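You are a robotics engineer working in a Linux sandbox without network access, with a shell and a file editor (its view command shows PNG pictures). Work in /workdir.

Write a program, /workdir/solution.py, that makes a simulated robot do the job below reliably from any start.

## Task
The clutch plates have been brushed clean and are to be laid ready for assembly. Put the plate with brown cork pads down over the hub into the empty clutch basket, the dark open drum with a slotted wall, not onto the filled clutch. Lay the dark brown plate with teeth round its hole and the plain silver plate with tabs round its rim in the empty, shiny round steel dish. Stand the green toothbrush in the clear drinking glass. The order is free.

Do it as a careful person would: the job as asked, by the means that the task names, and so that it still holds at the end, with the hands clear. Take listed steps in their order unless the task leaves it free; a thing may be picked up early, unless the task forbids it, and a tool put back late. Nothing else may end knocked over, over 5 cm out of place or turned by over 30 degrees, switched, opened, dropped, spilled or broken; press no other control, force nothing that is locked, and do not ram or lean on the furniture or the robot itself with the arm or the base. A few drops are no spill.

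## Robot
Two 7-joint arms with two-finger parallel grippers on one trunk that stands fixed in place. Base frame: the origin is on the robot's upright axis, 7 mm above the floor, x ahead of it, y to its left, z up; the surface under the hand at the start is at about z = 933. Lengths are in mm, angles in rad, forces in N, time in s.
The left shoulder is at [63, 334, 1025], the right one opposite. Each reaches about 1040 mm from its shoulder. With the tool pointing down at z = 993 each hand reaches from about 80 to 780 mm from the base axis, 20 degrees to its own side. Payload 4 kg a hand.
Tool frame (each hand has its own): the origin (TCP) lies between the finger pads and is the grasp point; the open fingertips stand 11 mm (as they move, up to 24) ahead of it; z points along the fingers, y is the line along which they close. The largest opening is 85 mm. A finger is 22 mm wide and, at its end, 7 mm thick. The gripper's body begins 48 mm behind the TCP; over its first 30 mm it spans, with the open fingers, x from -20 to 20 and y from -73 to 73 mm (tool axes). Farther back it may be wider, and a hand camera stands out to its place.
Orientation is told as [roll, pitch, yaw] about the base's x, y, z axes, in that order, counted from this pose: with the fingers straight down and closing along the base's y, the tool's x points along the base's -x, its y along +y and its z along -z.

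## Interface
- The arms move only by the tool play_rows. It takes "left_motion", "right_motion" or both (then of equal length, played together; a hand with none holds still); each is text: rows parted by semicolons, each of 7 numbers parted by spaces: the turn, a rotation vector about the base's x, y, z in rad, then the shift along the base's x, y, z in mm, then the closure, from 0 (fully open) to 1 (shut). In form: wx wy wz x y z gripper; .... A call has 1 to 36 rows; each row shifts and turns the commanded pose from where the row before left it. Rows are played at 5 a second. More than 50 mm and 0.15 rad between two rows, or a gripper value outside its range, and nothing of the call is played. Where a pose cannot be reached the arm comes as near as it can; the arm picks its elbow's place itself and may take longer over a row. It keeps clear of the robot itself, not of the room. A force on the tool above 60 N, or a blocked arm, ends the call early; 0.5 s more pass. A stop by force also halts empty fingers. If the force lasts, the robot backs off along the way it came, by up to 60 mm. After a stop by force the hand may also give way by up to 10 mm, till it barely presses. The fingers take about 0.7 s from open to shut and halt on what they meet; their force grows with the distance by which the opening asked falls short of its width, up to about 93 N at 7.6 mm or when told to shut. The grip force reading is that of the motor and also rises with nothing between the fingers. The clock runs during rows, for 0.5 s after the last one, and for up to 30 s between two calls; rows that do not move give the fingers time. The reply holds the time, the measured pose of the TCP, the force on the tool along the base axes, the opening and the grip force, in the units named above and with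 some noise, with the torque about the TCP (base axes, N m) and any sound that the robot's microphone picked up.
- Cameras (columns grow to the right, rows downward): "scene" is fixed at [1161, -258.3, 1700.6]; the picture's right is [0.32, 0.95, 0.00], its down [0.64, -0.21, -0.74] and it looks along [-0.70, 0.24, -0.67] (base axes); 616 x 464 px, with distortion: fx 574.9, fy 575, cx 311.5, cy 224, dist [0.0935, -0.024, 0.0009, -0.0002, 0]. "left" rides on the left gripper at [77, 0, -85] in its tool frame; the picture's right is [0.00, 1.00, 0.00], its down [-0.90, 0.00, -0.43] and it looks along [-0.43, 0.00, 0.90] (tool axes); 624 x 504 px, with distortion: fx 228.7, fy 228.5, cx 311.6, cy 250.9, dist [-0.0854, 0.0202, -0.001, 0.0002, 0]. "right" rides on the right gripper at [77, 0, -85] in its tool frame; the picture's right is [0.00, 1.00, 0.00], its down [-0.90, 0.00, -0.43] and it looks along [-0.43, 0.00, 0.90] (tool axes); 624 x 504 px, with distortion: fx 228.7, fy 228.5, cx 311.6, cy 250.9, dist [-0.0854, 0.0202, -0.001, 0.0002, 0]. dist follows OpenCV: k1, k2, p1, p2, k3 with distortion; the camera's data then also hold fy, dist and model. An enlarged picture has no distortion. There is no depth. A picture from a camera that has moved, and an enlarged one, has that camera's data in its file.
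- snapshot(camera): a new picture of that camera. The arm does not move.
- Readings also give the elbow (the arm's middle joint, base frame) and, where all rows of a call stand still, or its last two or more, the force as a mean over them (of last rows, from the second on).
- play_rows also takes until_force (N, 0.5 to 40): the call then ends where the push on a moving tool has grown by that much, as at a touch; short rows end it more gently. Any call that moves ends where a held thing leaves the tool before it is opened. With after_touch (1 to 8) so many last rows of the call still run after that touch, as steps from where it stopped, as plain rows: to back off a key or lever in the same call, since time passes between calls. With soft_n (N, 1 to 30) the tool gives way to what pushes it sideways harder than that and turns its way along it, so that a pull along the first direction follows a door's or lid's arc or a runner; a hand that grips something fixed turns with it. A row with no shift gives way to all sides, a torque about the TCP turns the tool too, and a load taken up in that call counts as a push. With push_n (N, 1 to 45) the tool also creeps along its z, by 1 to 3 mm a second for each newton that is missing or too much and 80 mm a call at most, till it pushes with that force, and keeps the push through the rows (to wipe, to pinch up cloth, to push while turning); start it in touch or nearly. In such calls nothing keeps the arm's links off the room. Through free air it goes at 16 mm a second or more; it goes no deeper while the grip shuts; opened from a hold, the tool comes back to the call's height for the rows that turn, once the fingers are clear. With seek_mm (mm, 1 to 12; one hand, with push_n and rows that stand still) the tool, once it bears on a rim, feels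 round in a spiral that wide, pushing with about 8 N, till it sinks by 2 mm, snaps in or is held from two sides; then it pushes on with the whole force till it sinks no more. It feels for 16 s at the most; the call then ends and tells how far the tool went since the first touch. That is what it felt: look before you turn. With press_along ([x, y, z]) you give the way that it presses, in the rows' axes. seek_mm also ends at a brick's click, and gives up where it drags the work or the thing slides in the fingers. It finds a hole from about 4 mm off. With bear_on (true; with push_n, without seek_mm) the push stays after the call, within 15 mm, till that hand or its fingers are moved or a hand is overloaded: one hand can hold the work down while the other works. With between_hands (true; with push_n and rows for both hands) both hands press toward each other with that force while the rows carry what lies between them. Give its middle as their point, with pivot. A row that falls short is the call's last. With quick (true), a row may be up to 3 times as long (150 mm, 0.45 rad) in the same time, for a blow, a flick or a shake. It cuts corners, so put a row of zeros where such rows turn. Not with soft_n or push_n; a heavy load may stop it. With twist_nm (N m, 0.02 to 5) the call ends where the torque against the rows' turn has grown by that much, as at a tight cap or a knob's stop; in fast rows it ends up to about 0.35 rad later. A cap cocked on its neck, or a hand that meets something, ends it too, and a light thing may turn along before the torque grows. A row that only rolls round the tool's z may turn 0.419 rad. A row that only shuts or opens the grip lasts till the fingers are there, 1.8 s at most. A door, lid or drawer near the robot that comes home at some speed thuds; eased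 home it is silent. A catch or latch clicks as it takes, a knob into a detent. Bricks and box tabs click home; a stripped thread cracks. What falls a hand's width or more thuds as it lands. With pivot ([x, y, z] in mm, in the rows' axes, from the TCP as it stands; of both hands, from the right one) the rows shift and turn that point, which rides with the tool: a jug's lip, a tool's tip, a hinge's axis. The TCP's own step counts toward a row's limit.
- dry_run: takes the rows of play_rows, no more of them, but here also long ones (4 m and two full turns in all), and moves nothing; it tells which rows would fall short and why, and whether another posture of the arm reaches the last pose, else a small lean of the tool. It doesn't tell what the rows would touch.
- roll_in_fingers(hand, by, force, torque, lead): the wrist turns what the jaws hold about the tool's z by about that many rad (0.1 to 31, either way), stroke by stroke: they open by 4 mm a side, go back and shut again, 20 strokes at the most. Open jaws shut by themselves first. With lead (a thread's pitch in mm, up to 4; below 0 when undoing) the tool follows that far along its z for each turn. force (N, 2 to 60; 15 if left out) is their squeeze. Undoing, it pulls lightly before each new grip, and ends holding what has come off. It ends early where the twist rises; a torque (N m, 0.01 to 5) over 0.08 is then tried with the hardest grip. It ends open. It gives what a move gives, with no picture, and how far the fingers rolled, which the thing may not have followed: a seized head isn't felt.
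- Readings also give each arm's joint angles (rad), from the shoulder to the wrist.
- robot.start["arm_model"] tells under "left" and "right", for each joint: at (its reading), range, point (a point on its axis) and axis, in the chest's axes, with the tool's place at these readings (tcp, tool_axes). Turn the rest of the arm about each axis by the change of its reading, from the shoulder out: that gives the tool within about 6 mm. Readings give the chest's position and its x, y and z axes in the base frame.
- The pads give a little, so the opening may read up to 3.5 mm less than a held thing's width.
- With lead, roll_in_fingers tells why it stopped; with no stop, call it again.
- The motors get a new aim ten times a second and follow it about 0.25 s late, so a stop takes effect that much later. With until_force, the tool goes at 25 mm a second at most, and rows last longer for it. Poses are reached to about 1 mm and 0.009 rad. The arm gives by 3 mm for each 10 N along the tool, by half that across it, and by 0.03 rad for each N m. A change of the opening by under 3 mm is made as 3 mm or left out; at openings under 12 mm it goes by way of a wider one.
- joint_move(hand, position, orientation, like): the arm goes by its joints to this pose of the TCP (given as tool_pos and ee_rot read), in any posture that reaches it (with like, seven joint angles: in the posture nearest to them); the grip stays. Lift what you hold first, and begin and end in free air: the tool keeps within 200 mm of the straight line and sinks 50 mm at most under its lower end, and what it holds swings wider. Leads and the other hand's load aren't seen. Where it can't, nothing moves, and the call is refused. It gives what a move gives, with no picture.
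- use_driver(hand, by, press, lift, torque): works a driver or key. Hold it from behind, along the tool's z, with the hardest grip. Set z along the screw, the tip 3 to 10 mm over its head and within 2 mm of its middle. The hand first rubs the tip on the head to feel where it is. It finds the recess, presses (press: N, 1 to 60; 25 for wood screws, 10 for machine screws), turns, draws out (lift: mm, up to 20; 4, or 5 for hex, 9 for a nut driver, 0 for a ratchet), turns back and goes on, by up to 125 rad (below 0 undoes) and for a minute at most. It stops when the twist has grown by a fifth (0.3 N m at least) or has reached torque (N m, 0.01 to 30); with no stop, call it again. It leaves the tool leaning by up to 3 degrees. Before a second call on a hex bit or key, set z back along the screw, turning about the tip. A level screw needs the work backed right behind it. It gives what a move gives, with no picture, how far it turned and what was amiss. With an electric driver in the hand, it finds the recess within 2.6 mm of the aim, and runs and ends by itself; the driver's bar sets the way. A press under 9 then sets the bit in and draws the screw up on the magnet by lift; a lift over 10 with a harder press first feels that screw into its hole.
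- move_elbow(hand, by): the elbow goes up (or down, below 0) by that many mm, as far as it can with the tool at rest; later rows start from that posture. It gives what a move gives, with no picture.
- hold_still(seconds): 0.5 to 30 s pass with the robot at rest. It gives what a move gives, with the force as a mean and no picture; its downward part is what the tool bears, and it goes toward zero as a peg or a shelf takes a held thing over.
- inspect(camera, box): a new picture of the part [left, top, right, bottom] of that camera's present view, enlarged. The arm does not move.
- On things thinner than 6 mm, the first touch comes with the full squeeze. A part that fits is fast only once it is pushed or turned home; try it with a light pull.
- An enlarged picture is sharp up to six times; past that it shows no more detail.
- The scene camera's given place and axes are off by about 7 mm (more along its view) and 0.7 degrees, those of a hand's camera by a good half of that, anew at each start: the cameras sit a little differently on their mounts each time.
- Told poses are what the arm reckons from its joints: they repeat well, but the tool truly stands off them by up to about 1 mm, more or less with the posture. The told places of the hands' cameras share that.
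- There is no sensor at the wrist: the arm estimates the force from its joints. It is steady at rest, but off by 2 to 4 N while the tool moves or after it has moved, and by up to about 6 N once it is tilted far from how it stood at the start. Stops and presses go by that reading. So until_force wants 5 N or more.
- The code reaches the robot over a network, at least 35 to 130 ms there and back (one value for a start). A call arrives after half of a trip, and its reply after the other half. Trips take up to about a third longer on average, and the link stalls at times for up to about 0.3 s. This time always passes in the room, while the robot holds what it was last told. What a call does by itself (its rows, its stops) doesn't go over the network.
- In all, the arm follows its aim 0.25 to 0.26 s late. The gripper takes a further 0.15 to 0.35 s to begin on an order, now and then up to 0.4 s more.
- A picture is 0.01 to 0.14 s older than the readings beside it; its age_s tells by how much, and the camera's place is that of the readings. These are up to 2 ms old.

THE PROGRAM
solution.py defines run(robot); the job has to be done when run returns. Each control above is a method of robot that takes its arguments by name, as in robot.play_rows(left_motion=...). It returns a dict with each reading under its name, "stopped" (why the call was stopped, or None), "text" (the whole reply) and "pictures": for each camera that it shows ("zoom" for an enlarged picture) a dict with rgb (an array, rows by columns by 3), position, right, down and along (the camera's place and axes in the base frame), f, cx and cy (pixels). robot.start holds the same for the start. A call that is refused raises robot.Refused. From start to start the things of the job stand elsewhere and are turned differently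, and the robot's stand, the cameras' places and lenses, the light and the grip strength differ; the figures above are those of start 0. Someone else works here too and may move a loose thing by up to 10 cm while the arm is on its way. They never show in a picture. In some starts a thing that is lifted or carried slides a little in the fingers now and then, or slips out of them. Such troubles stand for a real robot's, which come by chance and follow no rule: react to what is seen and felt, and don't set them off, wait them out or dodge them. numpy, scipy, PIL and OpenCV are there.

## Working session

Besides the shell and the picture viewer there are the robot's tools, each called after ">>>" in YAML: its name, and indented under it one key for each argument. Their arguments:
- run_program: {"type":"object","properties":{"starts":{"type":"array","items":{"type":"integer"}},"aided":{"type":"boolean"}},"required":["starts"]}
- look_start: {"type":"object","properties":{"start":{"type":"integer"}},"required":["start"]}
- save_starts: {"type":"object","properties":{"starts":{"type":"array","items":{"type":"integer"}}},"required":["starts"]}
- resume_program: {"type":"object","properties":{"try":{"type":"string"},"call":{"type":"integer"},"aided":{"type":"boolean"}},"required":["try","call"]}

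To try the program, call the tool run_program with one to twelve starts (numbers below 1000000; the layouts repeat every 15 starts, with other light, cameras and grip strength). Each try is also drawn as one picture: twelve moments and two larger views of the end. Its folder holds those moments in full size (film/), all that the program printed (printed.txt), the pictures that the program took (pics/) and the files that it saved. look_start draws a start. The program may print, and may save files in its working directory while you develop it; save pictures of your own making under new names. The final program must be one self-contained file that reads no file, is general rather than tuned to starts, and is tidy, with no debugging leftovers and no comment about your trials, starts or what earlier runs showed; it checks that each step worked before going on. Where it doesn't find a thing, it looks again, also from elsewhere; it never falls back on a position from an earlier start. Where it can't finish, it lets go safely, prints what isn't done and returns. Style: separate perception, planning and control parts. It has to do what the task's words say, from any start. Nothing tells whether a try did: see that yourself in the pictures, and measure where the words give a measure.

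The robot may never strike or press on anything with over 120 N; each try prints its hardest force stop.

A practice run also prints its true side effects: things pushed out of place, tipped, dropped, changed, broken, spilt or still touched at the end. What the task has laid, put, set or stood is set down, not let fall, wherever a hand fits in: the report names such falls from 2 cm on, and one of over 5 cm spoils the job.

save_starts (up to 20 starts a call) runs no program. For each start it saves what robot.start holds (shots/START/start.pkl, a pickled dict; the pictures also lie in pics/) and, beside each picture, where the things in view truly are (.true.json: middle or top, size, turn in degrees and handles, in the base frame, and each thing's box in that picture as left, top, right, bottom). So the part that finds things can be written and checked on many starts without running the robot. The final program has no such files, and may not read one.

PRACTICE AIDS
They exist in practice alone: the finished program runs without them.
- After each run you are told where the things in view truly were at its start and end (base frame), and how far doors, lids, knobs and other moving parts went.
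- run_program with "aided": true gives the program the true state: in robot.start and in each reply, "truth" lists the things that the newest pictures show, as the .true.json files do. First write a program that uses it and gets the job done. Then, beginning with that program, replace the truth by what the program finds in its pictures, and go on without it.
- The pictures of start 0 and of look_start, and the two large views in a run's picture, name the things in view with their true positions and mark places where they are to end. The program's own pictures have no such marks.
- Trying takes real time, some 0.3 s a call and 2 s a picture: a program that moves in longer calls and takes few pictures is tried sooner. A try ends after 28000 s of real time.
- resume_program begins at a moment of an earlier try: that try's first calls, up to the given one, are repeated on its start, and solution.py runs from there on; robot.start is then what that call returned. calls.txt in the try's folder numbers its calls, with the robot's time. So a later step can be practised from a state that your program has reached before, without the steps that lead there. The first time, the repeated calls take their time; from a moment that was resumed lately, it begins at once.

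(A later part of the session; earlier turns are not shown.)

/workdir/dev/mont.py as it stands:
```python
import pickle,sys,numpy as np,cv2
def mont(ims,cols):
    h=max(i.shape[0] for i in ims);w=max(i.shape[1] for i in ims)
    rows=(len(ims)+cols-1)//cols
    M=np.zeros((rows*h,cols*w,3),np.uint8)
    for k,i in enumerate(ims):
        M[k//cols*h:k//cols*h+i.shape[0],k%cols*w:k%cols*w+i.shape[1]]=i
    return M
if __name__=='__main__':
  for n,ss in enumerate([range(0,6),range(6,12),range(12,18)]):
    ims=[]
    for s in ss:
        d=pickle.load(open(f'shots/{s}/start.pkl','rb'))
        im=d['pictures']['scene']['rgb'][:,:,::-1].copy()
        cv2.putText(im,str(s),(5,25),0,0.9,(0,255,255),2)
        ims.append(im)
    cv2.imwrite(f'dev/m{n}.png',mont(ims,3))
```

```bash
cd /workdir && cat src/c_planning.py src/d_arm.py
```

```text
# ======================================================================================
# Planning
# ======================================================================================

CAMERA_IN_TOOL = np.array([77.0, 0.0, -85.0])
RING = {CORK: (29.1, 50.0), TABBED: (29.1, 50.0), TOOTHED: (24.5, 50.0)}
PINCH_PITCHES = {CORK: (45, 35, 25), TABBED: (55,), TOOTHED: (55,)}
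BRUSH_OPENING = 27.0


def prism_distance(across, above):
    outside = np.hypot(np.maximum(across, 0), np.maximum(above, 0))
    return outside + np.minimum(np.maximum(across, above), 0)


def post(radius, top):
    return lambda q: prism_distance(norm(q[:, :2]) - radius, q[:, 2] - top)


def box(half_x, half_y, top):
    return lambda q: prism_distance(np.max(abs(q[:, :2]) - (half_x, half_y), 1), q[:, 2] - top)


def rod(half, height, radius):
    return lambda q: norm(q - np.clip(q, (-half, 0, height), (half, 0, height))) - radius


def wall(foot, rim, top):
    def distance(q):
        radius = np.interp(q[:, 2], (0, top), (foot, rim))
        return prism_distance(abs(norm(q[:, :2]) - radius) - 2, q[:, 2] - top)
    return distance


SOLIDS = {
    CORK: [post(56, 4)], TABBED: [post(56, 2)], TOOTHED: [post(50, 2)],
    BASKET: [post(55, WALL_TOP), post(26.5, 29.2), post(19, HUB_TOP)],
    DISH: [wall(62, 74, 42)], GLASS: [wall(31, 38.5, 92)], BRUSH: [rod(BRUSH_HALF, 7, 8)],
}


def load_balls(load):
    """A held thing as balls in the tool frame."""
    if load.kind == BRUSH:
        centres = np.linspace((6 - BRUSH_HALF, 0, BRUSH_AXIS), (BRUSH_HALF, 0, BRUSH_AXIS), 32)
        radius = 6.0
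    else:
        rings = [arc(radius, 0, spacing=5) for radius in np.arange(47.5, RING[load.kind][0], -5)]
        if load.kind != TOOTHED:
            rings.append(repeated(6, arc(53, 0, -10, 10, spacing=5)))
        centres, radius = np.vstack(rings)[:, :3] + UP * 2.5, 2.5
    return np.c_[load.pose.world(centres * load.scale), np.full(len(centres), radius)]


class Bench:
    """What is known of the table top and the things on it."""

    def __init__(self, level):
        self.level = level
        self.things = {}
        self.blocks = []
        self.lifted = None

    def add_block(self, pose, size):
        self.blocks = [block for block in self.blocks if norm(block[0].p - pose.p) > 130]
        self.blocks.append((pose, size))

    def set_level(self, level):
        self.level = level
        for kind, thing in self.things.items():
            if kind not in PLATES and not self.at_goal(kind):
                self.things[kind] = thing.at(thing.pose.raised(level - thing.p[2]))

    def lift(self, kind):
        self.lifted = kind

    def put(self, thing):
        self.things[thing.kind], self.lifted = thing, None

    def at_goal(self, kind):
        """Whether a thing was last known to be over or in its goal."""
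        thing, goal = self.things.get(kind), self.things.get(GOALS.get(kind))
        return bool(thing and goal) and norm((thing.p - goal.p)[:2]) < 45

    def clearance(self, tool, balls, skip=(), above=-np.inf):
        """The least distance from balls that ride on the tool to the table and the things.

        The table and the blocks are left out if their tops are not above the given height.
        """
        centres, radii = tool.world(balls[:, :3]), balls[:, 3]
        least = np.min(centres[:, 2] - radii) - self.level if self.level > above else np.inf
        for pose, size in self.blocks:
            if pose.p[2] + size[2] > above:
                least = min(least, np.min(box(*size)(pose.local(centres)) - radii))
        for thing in self.things.values():
            if thing.kind not in skip and thing.kind != self.lifted:
                q = thing.pose.local(centres) / thing.scale
                for solid in SOLIDS[thing.kind]:
                    least = min(least, np.min(solid(q) * thing.scale - radii))
        return least


class Reach:
    """One arm's reach, with the elbow taken to be up."""

    NEAR, FAR = 300.0, 722.0

    def __init__(self, start, side):
        model = start["arm_model"][side]
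        joints = np.array(model["point"])
        self.shoulder = np.append(joints[0, :2], joints[1, 2]) + start["chest position"]
        self.upper = norm(joints[3] - joints[1])
        self.fore = norm(joints[5] - joints[3])
        self.hand = norm(model["tcp"] - joints[5])

    def wrist(self, tool):
        return tool.p - self.hand * tool.R[:, 2] - self.shoulder

    def posture(self, tool):
        """The wrist's distance from the shoulder, its bend and its twist."""
        wrist = self.wrist(tool)
        span, line = norm(wrist), unit(wrist)
        cosine = (span ** 2 + self.fore ** 2 - self.upper ** 2) / (2 * span * self.fore)
        drop = np.arccos(np.clip(cosine, -1, 1))
        forearm = axes(UP, line) @ turn([0, -drop, 0])
        bend = swing(forearm[:, 2], tool.R[:, 2])
        return span, norm(bend), turn_vector((turn(bend) @ forearm).T @ tool.R)[2]

    def strain(self, *tools):
        """How awkward these poses are: near 0 when easy, infinite when out of reach."""
        worst = 0.0
        for tool in tools:
            span, bend, twist = self.posture(tool)
            wrist = self.wrist(tool)
            if not (self.NEAR < span < self.FAR and bend < 1.95 and abs(twist) < 2.95
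                    and wrist[0] > 60 and norm(wrist[:2]) > 140):
                return np.inf
            worst = max(worst, ((span - 520) / 200) ** 4 + (twist / 2.6) ** 4
                        + ((bend - 1.0) / 1.0) ** 4 + (bearing(wrist) / 1.4) ** 4)
        return worst

    def within(self, tool):
        """The pose, shifted level as far as is needed to bring the wrist into reach."""
        wrist = self.wrist(tool)
        span = np.clip(norm(wrist), self.NEAR - 10, self.FAR + 4)
        level = np.sqrt(max(span ** 2 - wrist[2] ** 2, 1.0))
        return tool.moved((level - norm(wrist[:2])) * heading(bearing(wrist)))

    def line(self, a, b, step, angle):
        """Poses from a to b in small steps, twisting the way that the wrist can."""
        lean = swing(a.R[:, 2], b.R[:, 2])
        spin = turn_vector((turn(lean) @ a.R).T @ b.R)[2]
        twist = self.posture(b)[2] - self.posture(a)[2]
        spin = twist + wrap(spin - twist)
        count = int(np.ceil(max(1, norm(b.p - a.p) / step, np.hypot(norm(lean), spin) / angle)))
        return [self.within(Pose(a.p + (b.p - a.p) * t, turn(lean * t) @ a.R @ turn(UP * spin * t)))
                for t in np.arange(1, count) / count] + [b]


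def plan_route(bench, reach, a, b, balls):
    """Way points from a to b: straight where that is clear, else up, across and down."""
    margin = min(18.0, bench.clearance(a, balls) - 1, bench.clearance(b, balls) - 1)
    for level in min(a.p[2], b.p[2]) + np.arange(0, 260, 20):
        up, over = (end.raised(max(0.0, level - end.p[2])) for end in (a, b))
        path = [up] + reach.line(up, over, 20, 0.12)
        if min(bench.clearance(tool, balls) for tool in path) > max(margin, 6.0):
            break
        margin = 18.0
    return [up, over, b]


def rest_pose(bench, reach):
    """A pose high up and off to the arm's own side."""
    aside = heading(np.sign(reach.shoulder[1]) * 55 * DEG)
    place = reach.shoulder + 330 * aside
    return Pose([place[0], place[1], bench.level + 310], axes(heading(0), -UP))


def view_pose(point, azimuth, pitch, distance, aim):
    """A tool pose whose camera sees the point, by the angle aim toward the fingers."""
    ahead = heading(azimuth)
    R = axes(ahead, ahead * np.sin(pitch) - UP * np.cos(pitch))
    ray = R @ [-np.sin(aim), 0, np.cos(aim)]
    return Pose(point - distance * ray - R @ CAMERA_IN_TOOL, R)


def plan_view(bench, reach, point, balls, aside=0.0, pitch=15.0, distance=200.0, aim=14.0):
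    """The possible view of a point that comes nearest to the one asked for (in degrees)."""
    outward = bearing(point - reach.shoulder)
    changes = itertools.product((0, -25, 25, -50, 50, -80, 80), (0, -12, 12, -24, 24, 36),
                                (0, 30, 60, 100))
    for d_aside, d_pitch, d_distance in sorted(changes, key=lambda c: np.abs(c) @ (1, 2, 0.6)):
        tool = view_pose(point, outward + (aside + d_aside) * DEG, (pitch + d_pitch) * DEG,
                         distance + d_distance, aim * DEG)
        if reach.strain(tool) < np.inf and bench.clearance(tool, balls) > 25:
            return tool
    return None


class Grip:
    """A tool pose at which to close, the openings before and after, and the width held."""

    def __init__(self, tool, width, opening, squeeze, cost):
        self.tool, self.width, self.opening, self.squeeze = tool, width, opening, squeeze
        self.cost = cost


def pinch_pose(corner, ahead, pitch, width):
    """The tool pitched toward ahead, camera on that side, its pads' lowest edge at corner."""
    R = axes(ahead, ahead * np.sin(pitch) - UP * np.cos(pitch))
    return Pose(corner - R @ [-11 * np.sign(pitch), 0, fingertip(width)], R)


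def plate_grips(plate):
    """Pinches across the ring between two tabs, with one corner of each pad.

    Flat fingertips ride up over so thin an edge; the corners of a pitched tool bite on it.
    """
    inner, outer = np.multiply(RING[plate.kind], plate.scale)
    width = outer - inner
    for rank, pitch in enumerate(PINCH_PITCHES[plate.kind]):
        for azimuth, side in itertools.product(np.arange(30, 360, 60) * DEG, (-1, 1)):
            tool = pinch_pose(heading(azimuth) * (inner + outer) / 2,
                              heading(azimuth + side * np.pi / 2), pitch * DEG, width)
            yield Grip(plate.pose @ tool, width, width + 9, 14.0, 0.8 * rank)


def brush_grips(brush):
    """Pinches across the thick of the handle, with the camera toward the head."""
    for pitch, along, roll, askew in itertools.product((-25, -12, 0, 12), (4, -6),
                                                       (0, -12, 12, -22, 22), (0, -12, 12)):
        middle = np.array([along, 0.0, 0.0])
        tool = pinch_pose(middle, heading(askew * DEG), pitch * DEG, 12.0)
        tool = tool.turned([roll * DEG, 0, 0], middle).raised(abs(roll) * 0.3)
        cost = abs(pitch + 25) / 40 + abs(along - 4) / 12 + abs(roll) / 8 + abs(askew) / 8
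        yield Grip(brush.pose @ tool, 12.0, BRUSH_OPENING, 6.0, cost)


def lowest_clear(bench, tool, parts, skip):
    """The tool pose lowered until one of the (balls, margin) parts comes that near a thing."""
    for step in (16, 4, 1):
        while all(bench.clearance(tool.raised(-step), balls, skip) > margin
                  for balls, margin in parts):
            tool = tool.raised(-step)
    return tool


def basket_releases(bench, load):
    """Tool poses that hold the plate over the hub with its tabs above the slots."""
    basket = bench.things[BASKET]
    held = load.pose.inverse()
    for k in range(6):
        plate = basket.pose @ Pose(UP * (HUB_TOP * basket.scale - 6), turn(UP * k * np.pi / 3))
        yield plate @ held


def dish_releases(bench, load):
    """Tool poses that hold the plate as low in the dish as the hand fits, far edge down."""
    dish = bench.things[DISH]
    others = [kind for kind in bench.things if kind != DISH]
    held = load.pose.inverse()
    ahead = heading(bearing(held.R[:, 2]))
    inward = -heading(bearing(held.world([-11, 0, fingertip(22)])))
    parts = [(np.vstack(hand_balls(34)), 4.0), (load_balls(load), DISH_FLOOR * dish.scale + 4)]
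    tries = []
    for lean, unpitch, shift in itertools.product((0, 3, 6, 10), (0, 4, 8), (0, 3)):
        tilt = (np.cross(UP, inward) * lean + np.cross(UP, ahead) * unpitch) * DEG
        plate = Pose(dish.p + unit(inward + ahead) * shift + UP * 60, turn(tilt))
        tries.append(lowest_clear(bench, plate @ held, parts, others))
    best = min(tries, key=lambda tool: (tool @ load.pose).p[2])
    return [best.turned(UP * angle, dish.p) for angle in np.arange(0, 360, 10) * DEG]


def glass_releases(bench, load):
    """Tool poses that stand the handle on the glass's floor, leaning toward the far rim."""
    glass = bench.things[GLASS]
    held = load.pose.inverse()
    end = np.array([6 - BRUSH_HALF, 0, BRUSH_AXIS]) * load.scale
    others = [kind for kind in bench.things if kind != GLASS]
    hand = np.vstack(hand_balls(BRUSH_OPENING - 4))
    for lean in np.arange(30, 8, -2) * DEG:
        R = turn([0, lean - np.pi / 2, 0])
        foot = glass.p + np.array([-18, 0, GLASS_FLOOR + 6]) * glass.scale
        tool = Pose(foot - R @ end, R) @ held
        if bench.clearance(tool, hand, others) > 4:
            break
    return [tool.turned(UP * angle, glass.p) for angle in np.arange(0, 360, 10) * DEG]


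def way_in(bench, load, release):
    """Poses by which the load comes down to its release; the goal can be seen from the first."""
    ahead = heading(bearing(release.R[:, 0]))
    if load.kind == BRUSH:
        ahead = heading(bearing((release @ load.pose).R[:, 0]))
        return [release.moved(UP * 98 * bench.things[GLASS].scale + ahead * 14)]
    if load.kind == CORK:
        return [release.raised(18)]
    return [release.moved(UP * 42 - ahead * 30), release.raised(32)]


RELEASES = {BASKET: basket_releases, DISH: dish_releases, GLASS: glass_releases}


def crowding(clearance, least):
    return np.inf if clearance < least else 2.0 * np.exp((least - clearance) / 6)


def plan_release(bench, reach, load, near=None):
    """The easiest tool pose at which to let the load go, and its cost."""
    goal = GOALS[load.kind]
    skip = [goal] + [kind for kind in GOALS if GOALS[kind] == goal]
    hand = np.vstack(hand_balls(34))
    best, least = None, np.inf
    for tool in RELEASES[goal](bench, load):
        cost = reach.strain(tool, *way_in(bench, load, tool))
        if near is not None:
            cost += 20 * tool.angle_to(near)
        if cost < least:
            cost += crowding(bench.clearance(tool, hand, skip), 6.0)
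        if cost < least:
            best, least = tool, cost
    return best, least


def plan_grip(bench, reach, thing, avoid=()):
    """The easiest grip from which the thing can also be put in its place, and its cost."""
    options = []
    for grip in (brush_grips if thing.kind == BRUSH else plate_grips)(thing):
        cost = grip.cost + reach.strain(grip.tool, grip.tool.raised(60))
        if cost < np.inf:
            fingers, rest = hand_balls(grip.opening)
            room = min(bench.clearance(grip.tool, fingers, [thing.kind], thing.p[2] + 10),
                       bench.clearance(grip.tool, rest, [thing.kind]))
            cost += crowding(room, 3.0)
            cost += sum(1.5 for tool in avoid if tool.angle_to(grip.tool) < 0.15)
            options.append((cost, grip))
    best, least, known = None, np.inf, {}
    for cost, grip in sorted(options, key=lambda option: option[0]):
        if cost >= least:
            break
        load = thing.at(grip.tool.inverse() @ thing.pose)
        key = tuple(np.round(np.r_[load.p, 20 * load.pose.R[:, 0 if thing.kind == BRUSH else 2]]))
        if key not in known:
            known[key] = plan_release(bench, reach, load)[1]
        if cost + known[key] < least:
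            best, least = grip, cost + known[key]
    return best, least


# ======================================================================================
# Control
# ======================================================================================

TOOL_DOWN = np.diag([-1.0, 1.0, -1.0])
WIDE_OPEN = 85.0
TOUCH_FORCE = 6.0


class Setback(Exception):
    """A step did not work. The task may be taken up again."""


class OutOfReach(Setback):
    pass


class Arm:
    """Moves one arm, and keeps its measured pose, its commanded pose and what it holds."""

    def __init__(self, robot, side):
        self.robot, self.side = robot, side
        self.reach = Reach(robot.start, side)
        self.read(robot.start)
        self.aim, self.opening = self.pose, min(self.gap, WIDE_OPEN)
        self.load = None

    def read(self, reply):
        rotation = Rotation.from_euler("xyz", reply[self.side + "_ee_rot"]).as_matrix()
        self.pose = Pose(reply[self.side + "_tool_pos"], rotation @ TOOL_DOWN)
        self.gap = reply[self.side + "_finger_gap"]

    def holds(self):
        return self.gap > self.opening + 2.5

    def balls(self):
        parts = hand_balls(self.opening)
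        return np.vstack(parts + (load_balls(self.load),) if self.load else parts)

    def play(self, poses, **options):
        """Go through closely spaced poses. Tells whether a touch ended the move."""
        for first in range(0, len(poses), 36):
            rows, last = [], self.aim
            for pose in poses[first:first + 36]:
                row = [*turn_vector(pose.R @ last.R.T), *(pose.p - last.p),
                       1 - self.opening / WIDE_OPEN]
                rows.append(" ".join(f"{value:.5f}" for value in row))
                last = pose
            reply = self.robot.play_rows(**{self.side + "_motion": ";".join(rows)}, **options)
            self.read(reply)
            stop, short = reply["stopped"], any("out of reach" in key for key in reply)
            self.aim = self.pose if stop or short or "push_n" in options else last
            if short:
                raise OutOfReach("the arm fell short of a pose")
            if stop and "as much as was asked" not in stop:
                raise Setback(stop)
            if stop:
                return True
        return False

    def move(self, *goals, step=None, **options):
        """Go along straight lines, more slowly with a load."""
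        step = step or (28.0 if self.load else 44.0)
        poses = [self.aim]
        for goal in goals:
            for finer in (1, 1.5, 2.5, 5):
                line = self.reach.line(poses[-1], goal, step / finer, 0.14 / finer)
                if norm(np.diff([pose.p for pose in poses[-1:] + line], axis=0)).max() < 49:
                    break
            poses += line
        return self.play(poses[1:], **options)

    def travel(self, bench, goal):
        """Go over the things to a pose; by the joints, if the arm can't in a straight line."""
        try:
            self.move(*plan_route(bench, self.reach, self.aim, goal, self.balls()))
        except OutOfReach:
            high = [self.reach.within(pose.raised(max(0.0, bench.level + 260 - pose.p[2])))
                    for pose in (self.aim, goal)]
            for pose in high:
                self.swing_to(pose)
            self.move(goal)

    def swing_to(self, goal):
        """Go by the joints, into whichever posture reaches the goal."""
        orientation = Rotation.from_matrix(goal.R @ TOOL_DOWN).as_euler("xyz")
        self.read(self.robot.joint_move(hand=self.side, position=goal.p.tolist(),
                                        orientation=orientation.tolist()))
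        self.aim = self.pose

    def settle(self, goal):
        """Go to a pose close by, aiming off by as much as the arm hangs back."""
        for _ in range(3):
            if norm(goal.p - self.pose.p) < 0.35 and self.pose.angle_to(goal) < 0.005:
                break
            aim = Pose(self.aim.p + goal.p - self.pose.p, goal.R @ self.pose.R.T @ self.aim.R)
            self.move(aim, step=5)

    def feel(self, goal, step=1.5):
        """Creep toward a pose until the tool touches something."""
        return self.move(goal, step=step, until_force=TOUCH_FORCE)

    def set_fingers(self, opening, pose=None):
        self.opening = opening
        self.play([pose or self.aim] * 3)
```

```bash
cd /workdir && cat src/e_job.py dev/spy.py dev/build.sh dev/data.py
```

```text
class Eye:
    """An arm's camera, and where it truly sits against its told place."""

    def __init__(self, robot, arm):
        self.robot, self.arm = robot, arm
        self.lens = robot.start["pictures"][arm.side]
        self.mount = arm.pose.inverse() @ camera_pose(self.lens)
        self.correction, self.calibrated = Pose(np.zeros(3)), False

    def view(self, point, radius):
        """A new picture of a level disc round the point."""
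        rim = (self.arm.pose @ self.mount).local(point + radius * heading(np.arange(16) * 0.39))
        pixels = rim[:, :2] / np.maximum(rim[:, 2:], 10) * self.lens["f"]
        pixels += (self.lens["cx"], self.lens["cy"])
        size = np.array(self.lens["rgb"].shape[1::-1])
        low = np.clip(pixels.min(0), 0, size - 40)
        box = np.r_[low, np.clip(pixels.max(0), low + 40, size)].astype(int).tolist()
        picture = self.robot.inspect(camera=self.arm.side, box=box)["pictures"]["zoom"]
        hand = np.vstack(hand_balls(self.arm.gap, webbed=False))
        return View(picture, self.correction, self.in_room(hand))

    def in_room(self, balls):
        return np.c_[self.arm.pose.world(balls[:, :3]), balls[:, 3]]

    def past_load(self, view):
        """The view with what the arm holds masked as well."""
        if self.arm.load:
            view.hide(self.in_room(load_balls(self.arm.load)))
        return view

    def close_up(self, thing, margin):
        outline = OUTLINES[thing.kind]
        return self.past_load(self.view(thing.pose.world(outline.middle), outline.radius + margin))


class Scout:
    """Takes the hand cameras round the table and keeps the bench up to date."""

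    NOMINAL_LEVEL = 938.0
    GRID = [(400, 250), (700, 250), (700, -50), (400, -50), (400, -350), (700, -350),
            (950, -50), (950, 250), (550, 450), (550, -600), (550, 100), (550, -200)]
    CALIBRATION_VIEWS = [dict(aside=70, pitch=12, distance=170),
                         dict(aside=35, pitch=48, distance=170, aim=8),
                         dict(pitch=0, distance=260, aim=0),
                         dict(aside=-35, pitch=48, distance=170, aim=8),
                         dict(aside=-70, pitch=12, distance=170)]

    def __init__(self, robot, arms):
        self.arms = arms
        self.eyes = {arm: Eye(robot, arm) for arm in arms}
        self.bench = Bench(self.NOMINAL_LEVEL)
        self.level_known = False
        self.resting = set()

    def travel(self, arm, goal):
        """Take an arm to a pose over the table, with the other one out of its way."""
        for other in self.arms:
            if other is not arm:
                self.rest(other)
        self.resting.discard(arm)
        arm.travel(self.bench, goal)

    def rest(self, arm):
        if arm not in self.resting:
            arm.travel(self.bench, rest_pose(self.bench, arm.reach))
            self.resting.add(arm)

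    def face(self, arm, point, **how):
        tool = plan_view(self.bench, arm.reach, point, arm.balls(), **how)
        if tool is not None:
            self.travel(arm, tool)
        return tool is not None

    def heights(self, kind, view):
        """Between which heights a thing may seem to stand, if its size is not quite known."""
        level = self.bench.level
        doubt = 0.07 * (view.pose.p[2] - level) + (3 if self.level_known else 10)
        return level - doubt, level + doubt + (55 if kind in PLATES else 0)

    def note(self, match):
        thing = match.thing
        if thing.kind not in PLATES:
            thing = match.view.at_level(thing, self.bench.level)
        self.bench.things[thing.kind] = thing
        return thing

    def scan(self, arm, point, kinds):
        """Look over the table round a point. Returns the kinds found there."""
        eye = self.eyes[arm]
        wide = eye.past_load(eye.view(point, 220))
        leads = []
        for kind in kinds:
            guess = self.bench.things.get(kind, Thing(kind, None)).at(Pose(point))
            leads += [refine(wide, thing) for thing, score
                      in search(wide, guess, 190, self.heights(kind, wide)) if score > 0.22]
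        found = {}
        for lead in sorted(leads, key=lambda match: -match.support):
            thing = lead.thing
            taken = any(norm((thing.p - other.p)[:2]) < 40 for other in found.values())
            if lead.support > 0.5 and lead.shown.mean() > 0.7 and not (taken or thing.kind in found):
                match = identify(eye.close_up(thing, 30), thing)
                if match:
                    found[thing.kind] = self.note(match)
        return set(found)

    def survey(self, arm, kinds, first=()):
        """Look over the table, place by place, until these kinds have been seen."""
        missing = set(kinds)
        lookers = [arm] + [other for other in self.arms if other is not arm and not arm.load]
        for x, y in [*first, *self.GRID]:
            point = np.array([x, y, self.bench.level])
            for looker in lookers:
                if missing and self.face(looker, point, distance=380, aim=6):
                    missing -= self.scan(looker, point, sorted(missing))
                    break
        return not missing

    def sight(self, arm, thing, **how):
        """Look closely at where a thing should be."""
        if not self.face(arm, thing.pose.world(OUTLINES[thing.kind].middle), **how):
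            return None
        view = self.eyes[arm].close_up(thing, 28)
        return recognise(view, thing, 25, self.heights(thing.kind, view))

    def locate(self, arm, kind):
        """Find where a thing is now; if it is not where it was, look round for it."""
        thing = self.bench.things.get(kind)
        how = dict(pitch=25, distance=250, aim=-4) if arm.load else {}
        match = thing and self.sight(arm, thing, **how)
        if not match and self.survey(arm, [kind], [thing.p[:2]] if thing else []):
            match = self.sight(arm, self.bench.things[kind], **how)
        if not match:
            raise Setback(f"the {kind} was not found")
        thing = self.note(match)
        if kind in PLATES and thing.p[2] > self.bench.level + 35:
            self.bench.add_block(*find_block(self.eyes[arm].view(thing.p, 120), thing,
                                             self.bench.level))
        return thing

    def calibrate(self, arm):
        """Find the camera's true mount and the table's height from views round the basket."""
        eye = self.eyes[arm]
        if eye.calibrated:
            return
        if BASKET not in self.bench.things:
            self.locate(arm, BASKET)
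        matches = [self.sight(arm, self.bench.things[BASKET], **how)
                   for how in self.CALIBRATION_VIEWS]
        matches = [match for match in matches if match]
        miss = np.inf
        if len(matches) >= 4:
            basket = matches[0].thing
            matches = [turned_like(match, basket) for match in matches]
            basket, change, miss = adjust(basket, matches, freedom(scale=0.05, mount=(4, 0.007)), 3)
        if miss > 1.2:
            self.locate(arm, BASKET)
            raise Setback("the views of the basket do not agree")
        eye.correction, eye.calibrated = eye.correction @ change, True
        self.bench.things[BASKET] = basket
        self.bench.set_level(basket.p[2])
        self.level_known = True


class Worker:
    """Picks each thing up and puts it in its place, checking every step."""

    def __init__(self, robot):
        self.robot = robot
        self.arms = [Arm(robot, side) for side in ("left", "right")]
        self.scout = Scout(robot, self.arms)
        self.bench = self.scout.bench
        self.taken_from = None
        self.failed_grips = {kind: [] for kind in GOALS}

    @property
    def eye(self):
        return self.scout.eyes[self.arm]

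    def choose_arm(self, kind):
        """Keep to the arm at work unless the other one has it much easier."""
        thing = self.bench.things[kind]
        self.arm = min(self.arms, key=lambda arm: (
            plan_grip(self.bench, arm.reach, thing, self.failed_grips[kind])[1]
            + (0 if arm is self.arm else 2.0)))

    def do(self, kind):
        """One attempt at putting a thing in its place."""
        self.scout.calibrate(self.arm)
        for needed in (kind, GOALS[kind]):
            if needed not in self.bench.things:
                self.scout.locate(self.arm, needed)
        if not self.bench.at_goal(kind):
            self.choose_arm(kind)
            self.scout.calibrate(self.arm)
        self.scout.locate(self.arm, GOALS[kind])
        if self.bench.at_goal(kind) and self.in_place(kind):
            return True
        self.pick(self.scout.locate(self.arm, kind))
        self.place()
        return False

    def pick(self, thing):
        arm = self.arm
        grip, _ = plan_grip(self.bench, arm.reach, thing, self.failed_grips[thing.kind])
        if grip is None:
            raise Setback(f"there is no room to grip the {thing.kind}")
        arm.opening = grip.opening
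        self.scout.travel(arm, grip.tool.raised(60))
        if arm.move(grip.tool.raised(20 if thing.kind == BRUSH else 14), step=5, until_force=12):
            self.failed_grips[thing.kind].append(grip.tool)
            raise Setback("something is in the hand's way")
        view = self.eye.close_up(thing, 15)
        match = recognise(view, thing, 10, thing.p[2] + np.array([-8, 8]), shown=0.3)
        if not match or norm(match.thing.p - thing.p) > 14:
            raise Setback(f"the {thing.kind} has moved")
        match = turned_like(match, thing)
        grip_on_thing = thing.pose.inverse() @ grip.tool
        thing = self.touch_down(match, grip_on_thing)
        self.taken_from = arm.pose.raised(1.0 if thing.kind == BRUSH else 0.3)
        arm.set_fingers(grip.squeeze, self.taken_from)
        arm.load = thing.at(arm.pose.inverse() @ thing.pose)
        self.bench.lift(thing.kind)
        self.failed_grips[thing.kind].append(grip.tool)
        arm.move(arm.aim.raised(10), step=3)
        self.check_load()
        self.failed_grips[thing.kind].pop()

    def touch_down(self, match, grip_on_thing):
        """Lower the open fingers onto what the thing lies on, which tells its height and size."""
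        arm, thing = self.arm, match.thing
        for clear in (14 if thing.kind == BRUSH else 7, 3):
            tool = thing.pose @ grip_on_thing
            arm.settle(tool.raised(clear))
            if not arm.feel(tool.raised(-13)):
                raise Setback(f"nothing was felt under the {thing.kind}")
            thing = match.view.at_level(match.thing, thing.p[2] + arm.pose.p[2] - tool.p[2])
            if norm((thing.pose @ grip_on_thing).p - arm.pose.p) < 1.5:
                break
        return thing

    def check_load(self):
        """Make sure that the load is held, and see how. Returns the view that showed it."""
        arm = self.arm
        if not arm.holds():
            raise Setback(f"the {arm.load.kind} is not in the fingers")
        held = arm.load.at(arm.pose @ arm.load.pose)
        view = self.eye.view(held.p, 70 if held.kind == CORK else 95)
        if held.kind in PLATES:
            match = follow(view, held)
            if not match:
                raise Setback(f"the {held.kind} does not sit right in the fingers")
            arm.load = held.at(arm.pose.inverse() @ match.thing.pose)
        return view

    def plan_release(self, near=None):
        release, _ = plan_release(self.bench, self.arm.reach, self.arm.load, near)
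        if release is None:
            raise Setback(f"the {GOALS[self.arm.load.kind]} is out of reach")
        return release

    def sees_goal(self):
        """Check the load, and whether the goal is still under it."""
        goal = self.bench.things[GOALS[self.arm.load.kind]]
        match = follow_goal(self.eye.past_load(self.check_load()), goal)
        if match and goal.kind == BASKET:
            self.bench.things[BASKET] = match.thing
        return bool(match)

    def bring_down(self):
        """Bring the load to where it can be let go. False if the goal is not there."""
        arm = self.arm
        release = self.plan_release()
        self.scout.travel(arm, way_in(self.bench, arm.load, release)[0])
        if not self.sees_goal() and arm.load.kind != BRUSH:
            return False
        release = self.plan_release(release)
        way = way_in(self.bench, arm.load, release)
        touched = arm.move(*way, release, step=5, until_force=8)
        if not touched or arm.pose.p[2] < release.p[2] + 5:
            for _ in range(4):
                if not self.sees_goal():
                    break
                if arm.load.kind != CORK:
                    return True
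                release = self.plan_release(release)
                now, wanted = arm.pose @ arm.load.pose, release @ arm.load.pose
                if norm((wanted.p - now.p)[:2]) < 0.4 and abs(wrap(wanted.yaw - now.yaw)) < 0.007:
                    return True
                arm.settle(release)
            else:
                return True
        arm.move(*way[::-1], step=10)
        return False

    def place(self):
        arm = self.arm
        kind = arm.load.kind
        for _ in range(3):
            if self.bring_down():
                break
            self.scout.locate(arm, GOALS[kind])
        else:
            raise Setback(f"the {kind} could not be brought into the {GOALS[kind]}")
        self.let_go(4.5 if kind == CORK else 10)
        back = -arm.aim.R[:, 2] * 45 + UP * 15 if kind == BRUSH else UP * 45
        arm.move(arm.reach.within(arm.aim.moved(back)), step=12)
        arm.opening = WIDE_OPEN

    def let_go(self, wider):
        arm = self.arm
        self.bench.put(arm.load.at(arm.pose @ arm.load.pose))
        arm.load = None
        arm.set_fingers(arm.gap + wider)

    def in_place(self, kind):
        """Look whether a thing that was let go at its goal has come to rest there."""
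        goal = self.bench.things[GOALS[kind]]
        if kind == BRUSH:
            views = []
            for how in (dict(pitch=35, aside=40), dict(pitch=35, aside=-40)):
                if self.scout.face(self.arm, goal.p + UP * 70, distance=280, aim=5, **how):
                    views.append(self.eye.view(goal.p + UP * 70, 90))
            return bool(views) and stands_in(views, goal) > 0.8
        view = self.eye.close_up(goal, 15)
        plate = self.bench.things[kind].at(Pose(goal.p))
        match = recognise(view, plate, 20, goal.p[2] + np.array([-3, 35]), tilt=0.1)
        if not match:
            return False
        self.bench.things[kind] = match.thing
        if kind == CORK and match.thing.p[2] > goal.p[2] + 9:
            raise Setback("the cork plate has not sunk into the basket")
        return True

    def recover(self):
        """After a setback: get clear, and put back what is still held."""
        arm = self.arm
        try:
            if arm.load and arm.holds():
                if norm(arm.pose.p - self.taken_from.p) > 30:
                    self.scout.travel(arm, self.taken_from.raised(40))
                arm.feel(self.taken_from, step=4)
        except (Setback, self.robot.Refused):
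            pass
        if arm.load:
            self.let_go(10 if arm.holds() else 18)
        if self.bench.clearance(arm.pose, arm.balls()) < 40:
            arm.move(arm.reach.within(arm.aim.raised(60)), step=12)
        arm.opening = WIDE_OPEN


def run(robot):
    worker = Worker(robot)
    worker.scout.survey(worker.arm, [*GOALS, *GOALS.values()])
    reasons = dict.fromkeys(GOALS, "not tried")
    for kind in list(GOALS) * 2:
        for _ in range(5):
            try:
                if kind not in reasons or worker.do(kind):
                    reasons.pop(kind, None)
                    break
            except (Setback, robot.Refused) as setback:
                reasons[kind] = str(setback)
                print(f"{kind}: {setback}")
                worker.recover()
    worker.scout.rest(worker.arm)
    for kind, reason in reasons.items():
        print(f"Not done: the {kind} is not in the {GOALS[kind]} ({reason}).")
    if not reasons:
        print("Done.")

# ---- development wrapper ----
import pickle, sys, time as _time
_NAMES={'cork-lined clutch plate':CORK,'tabbed clutch plate':TABBED,'toothed clutch plate':TOOTHED,'empty clutch basket':BASKET,'steel parts dish':DISH,'green toothbrush':BRUSH,'tumbler':GLASS}
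np.set_printoptions(precision=1,suppress=True)
class Spy:
    def __init__(s,robot):
        s.r=robot;s.start=robot.start;s.Refused=robot.Refused;s.T={};s.note(robot.start);s.n=0;s.last=robot.start
    def note(s,r):
        for o in r.get('truth') or []:
            k=_NAMES.get(o['name'],o['name'])
            if 'offcut' in o['name']: k='square' if max(o['size'])<150 else 'long'
            if 'centre' in o: s.T[k]=o
    def __getattr__(s,n):
        def f(**kw):
            s.n+=1;r=getattr(s.r,n)(**kw);s.note(r)
            if 'clock' in r: s.last=r
            ex=[k for k in r if k not in s.start and 'times' not in k and 'mean' not in k]
            if n=='joint_move' or (r['stopped'] and 'was asked' not in r['stopped']) or any('reach' in k or 'sound' in k or 'hear' in k for k in ex): D('  !',n,r['stopped'],[(k[:50],str(r[k])[:150]) for k in ex])
            return r
        return f
    def thing(s,k):
        o=s.T[k];return Thing(k,Pose(o['centre'][:2]+[o['foot_top_z'][0] if o['tilt']<2 else o['centre'][2]-1],turn(UP*o['yaw']*DEG)))
_F=open('debug.txt','w');_LOG=[];_S=[]
def D(*a): print('%5.1f #%d'%(_S[0].last['clock'],_S[0].n),*a,file=_F,flush=True)
def err(t):
    s='%s %s y%.1f t%.1f s%.3f'%(t.kind,t.p,t.pose.yaw/DEG,t.pose.tilt/DEG,t.scale)
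    if t.kind in _S[0].T:
        q=_S[0].thing(t.kind);s+=' ERR %s y%.1f T%d'%(t.p-q.p,wrap(t.pose.yaw-q.pose.yaw,OUTLINES[t.kind].period or 1e-6)/DEG,_S[0].T[t.kind]['tilt'])
    return s
def wrapf(owner,name,after):
    f=owner[name] if isinstance(owner,dict) else getattr(owner,name)
    def g(*a,**k):
        r=f(*a,**k);after(r,*a,**k);return r
    owner.__setitem__(name,g) if isinstance(owner,dict) else setattr(owner,name,g)
def _view(v,eye,point,radius):
    A=eye.arm;fr=sys._getframe(2);lab=[]
    while fr and len(lab)<4:
        if fr.f_code.co_name not in('g','close_up'): lab.append(fr.f_code.co_name)
        fr=fr.f_back
    _LOG.append(dict(n=_S[0].n,label='<'.join(lab),T=dict(_S[0].T),p=A.pose.p,R=A.pose.R,gap=A.gap,point=point,radius=radius,corr=(eye.correction.p,eye.correction.R),load=A.load and (A.load.kind,A.load.p,A.load.pose.R,A.load.scale),calls=[]))
def _call(name):
    def after(m,view,t,*a,**k):
        _LOG[-1]['calls'].append((name,t.kind,t.p,t.pose.R,t.scale,a,k,m and (m.thing.p,m.thing.pose.R)));pickle.dump(_LOG,open('log.pkl','wb'))
        D(' ',name,'[%s]'%_LOG[-1]['label'].split('<')[0],'sup %.2f vis %.2f %s'%(m.support,m.shown.mean(),err(m.thing)) if m else 'NONE '+err(t))
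    return after
wrapf(Eye,'view',_view)
for _n in('recognise','follow','follow_goal'): wrapf(globals(),_n,_call(_n))
wrapf(globals(),'stands_in',lambda r,*a:D('  stands',r))
wrapf(globals(),'is_filled',lambda r,*a:r and D('  filled'))
wrapf(Bench,'add_block',lambda r,b,p,z:D(' block',p.p,int(p.yaw/DEG),np.array(z),[(o['centre'],o['yaw']) for k,o in _S[0].T.items() if k in('square','long') and norm(o['centre']-p.p)<100]))
wrapf(Bench,'set_level',lambda r,b,l:D('level',err(b.things[BASKET]),[(e.correction.p,turn_vector(e.correction.R)/DEG*10) for e in _S[1].scout.eyes.values() if e.calibrated]))
wrapf(Worker,'__init__',lambda r,w,*a:_S.append(w))
wrapf(Worker,'touch_down',lambda t,w,*a:D(' touch',w.arm.side,'pitch %d'%(180.5-w.arm.pose.tilt/DEG),err(t)))
wrapf(Worker,'pick',lambda t,w,*a:D('picked gap',w.arm.gap,'force',_S[0].last[w.arm.side+'_finger_force']))
wrapf(Worker,'let_go',lambda t,w,*a:D('let go',[(k[:4],[int(x) for x in _S[0].T[k]['centre']],_S[0].T[k]['tilt']) for k in GOALS if k in _S[0].T]))
_run=run;_print=print
def print(*a,**k):
    _print(*a,**k)
    if 'file' not in k: D('PRINT',*a)
def run(robot):
    _S.append(Spy(robot));_run(_S[0]);D('cpu',_time.process_time())
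#!/bin/bash
cd /workdir; cat src/*.py > solution.py; for f in "$@"; do cat dev/$f.py >> solution.py; done; python3 -m py_compile solution.py && wc -l solution.py
import pickle,json,glob,time,sys,os
for f in ('a_geometry','b_perception','c_planning'): exec(open('/workdir/src/%s.py'%f).read())
sys.path.insert(0,'/workdir/dev')
from mont import mont
def readpic(f):
    c=json.load(open(f[:-4]+'.json'));c={k:(np.array(v) if isinstance(v,list) else v) for k,v in c.items()};c['rgb']=cv2.imread(f)[:,:,::-1].copy();return c
def true_thing(e,k):
    o=e['T'][k]
    return Thing(k,Pose(o['centre'][:2]+[o['foot_top_z'][0]],turn(UP*o['yaw']*DEG)),o['size'][0]/111.6 if k==CORK else o['size'][1]/109.6 if k==BASKET else 1)
def entries(run):
    L=pickle.load(open(run+'/log.pkl','rb'));fs=sorted(glob.glob(run+'/pics/*zoom.png'))
    fs=[f for f in fs if cv2.imread(f).shape[0]>480]
    for e,f in zip(L,fs): e['file']=f;e['id']=os.path.basename(f)[:3]
    return L
def view_of(e,corr=None):
    b=np.vstack(hand_balls(e['gap']));b[:,:3]=Pose(e['p'],e['R']).world(b[:,:3])
    return View(readpic(e['file']),corr or Pose(np.zeros(3)),b)
def draw(v,ms=(),txt='',gamma=0.7):
    im=((v.rgb[:,:,::-1]/255)**gamma*255).astype(np.uint8).copy();im[v.free<.5,0]=160
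    for m in ms:
        u=v.project(m.thing.pose.world(OUTLINES[m.thing.kind].edges[:,:3]*m.thing.scale))
        for p,ok in zip(u,m.borne_out): cv2.circle(im,tuple(int(x) for x in np.clip(p*8,-9999,9999)),6,(0,255,0) if ok else (0,0,255),-1,cv2.LINE_AA,3)
    cv2.putText(im,txt,(5,20),0,.6,(0,255,255),2);return im
np.set_printoptions(precision=2,suppress=True,linewidth=200)
```

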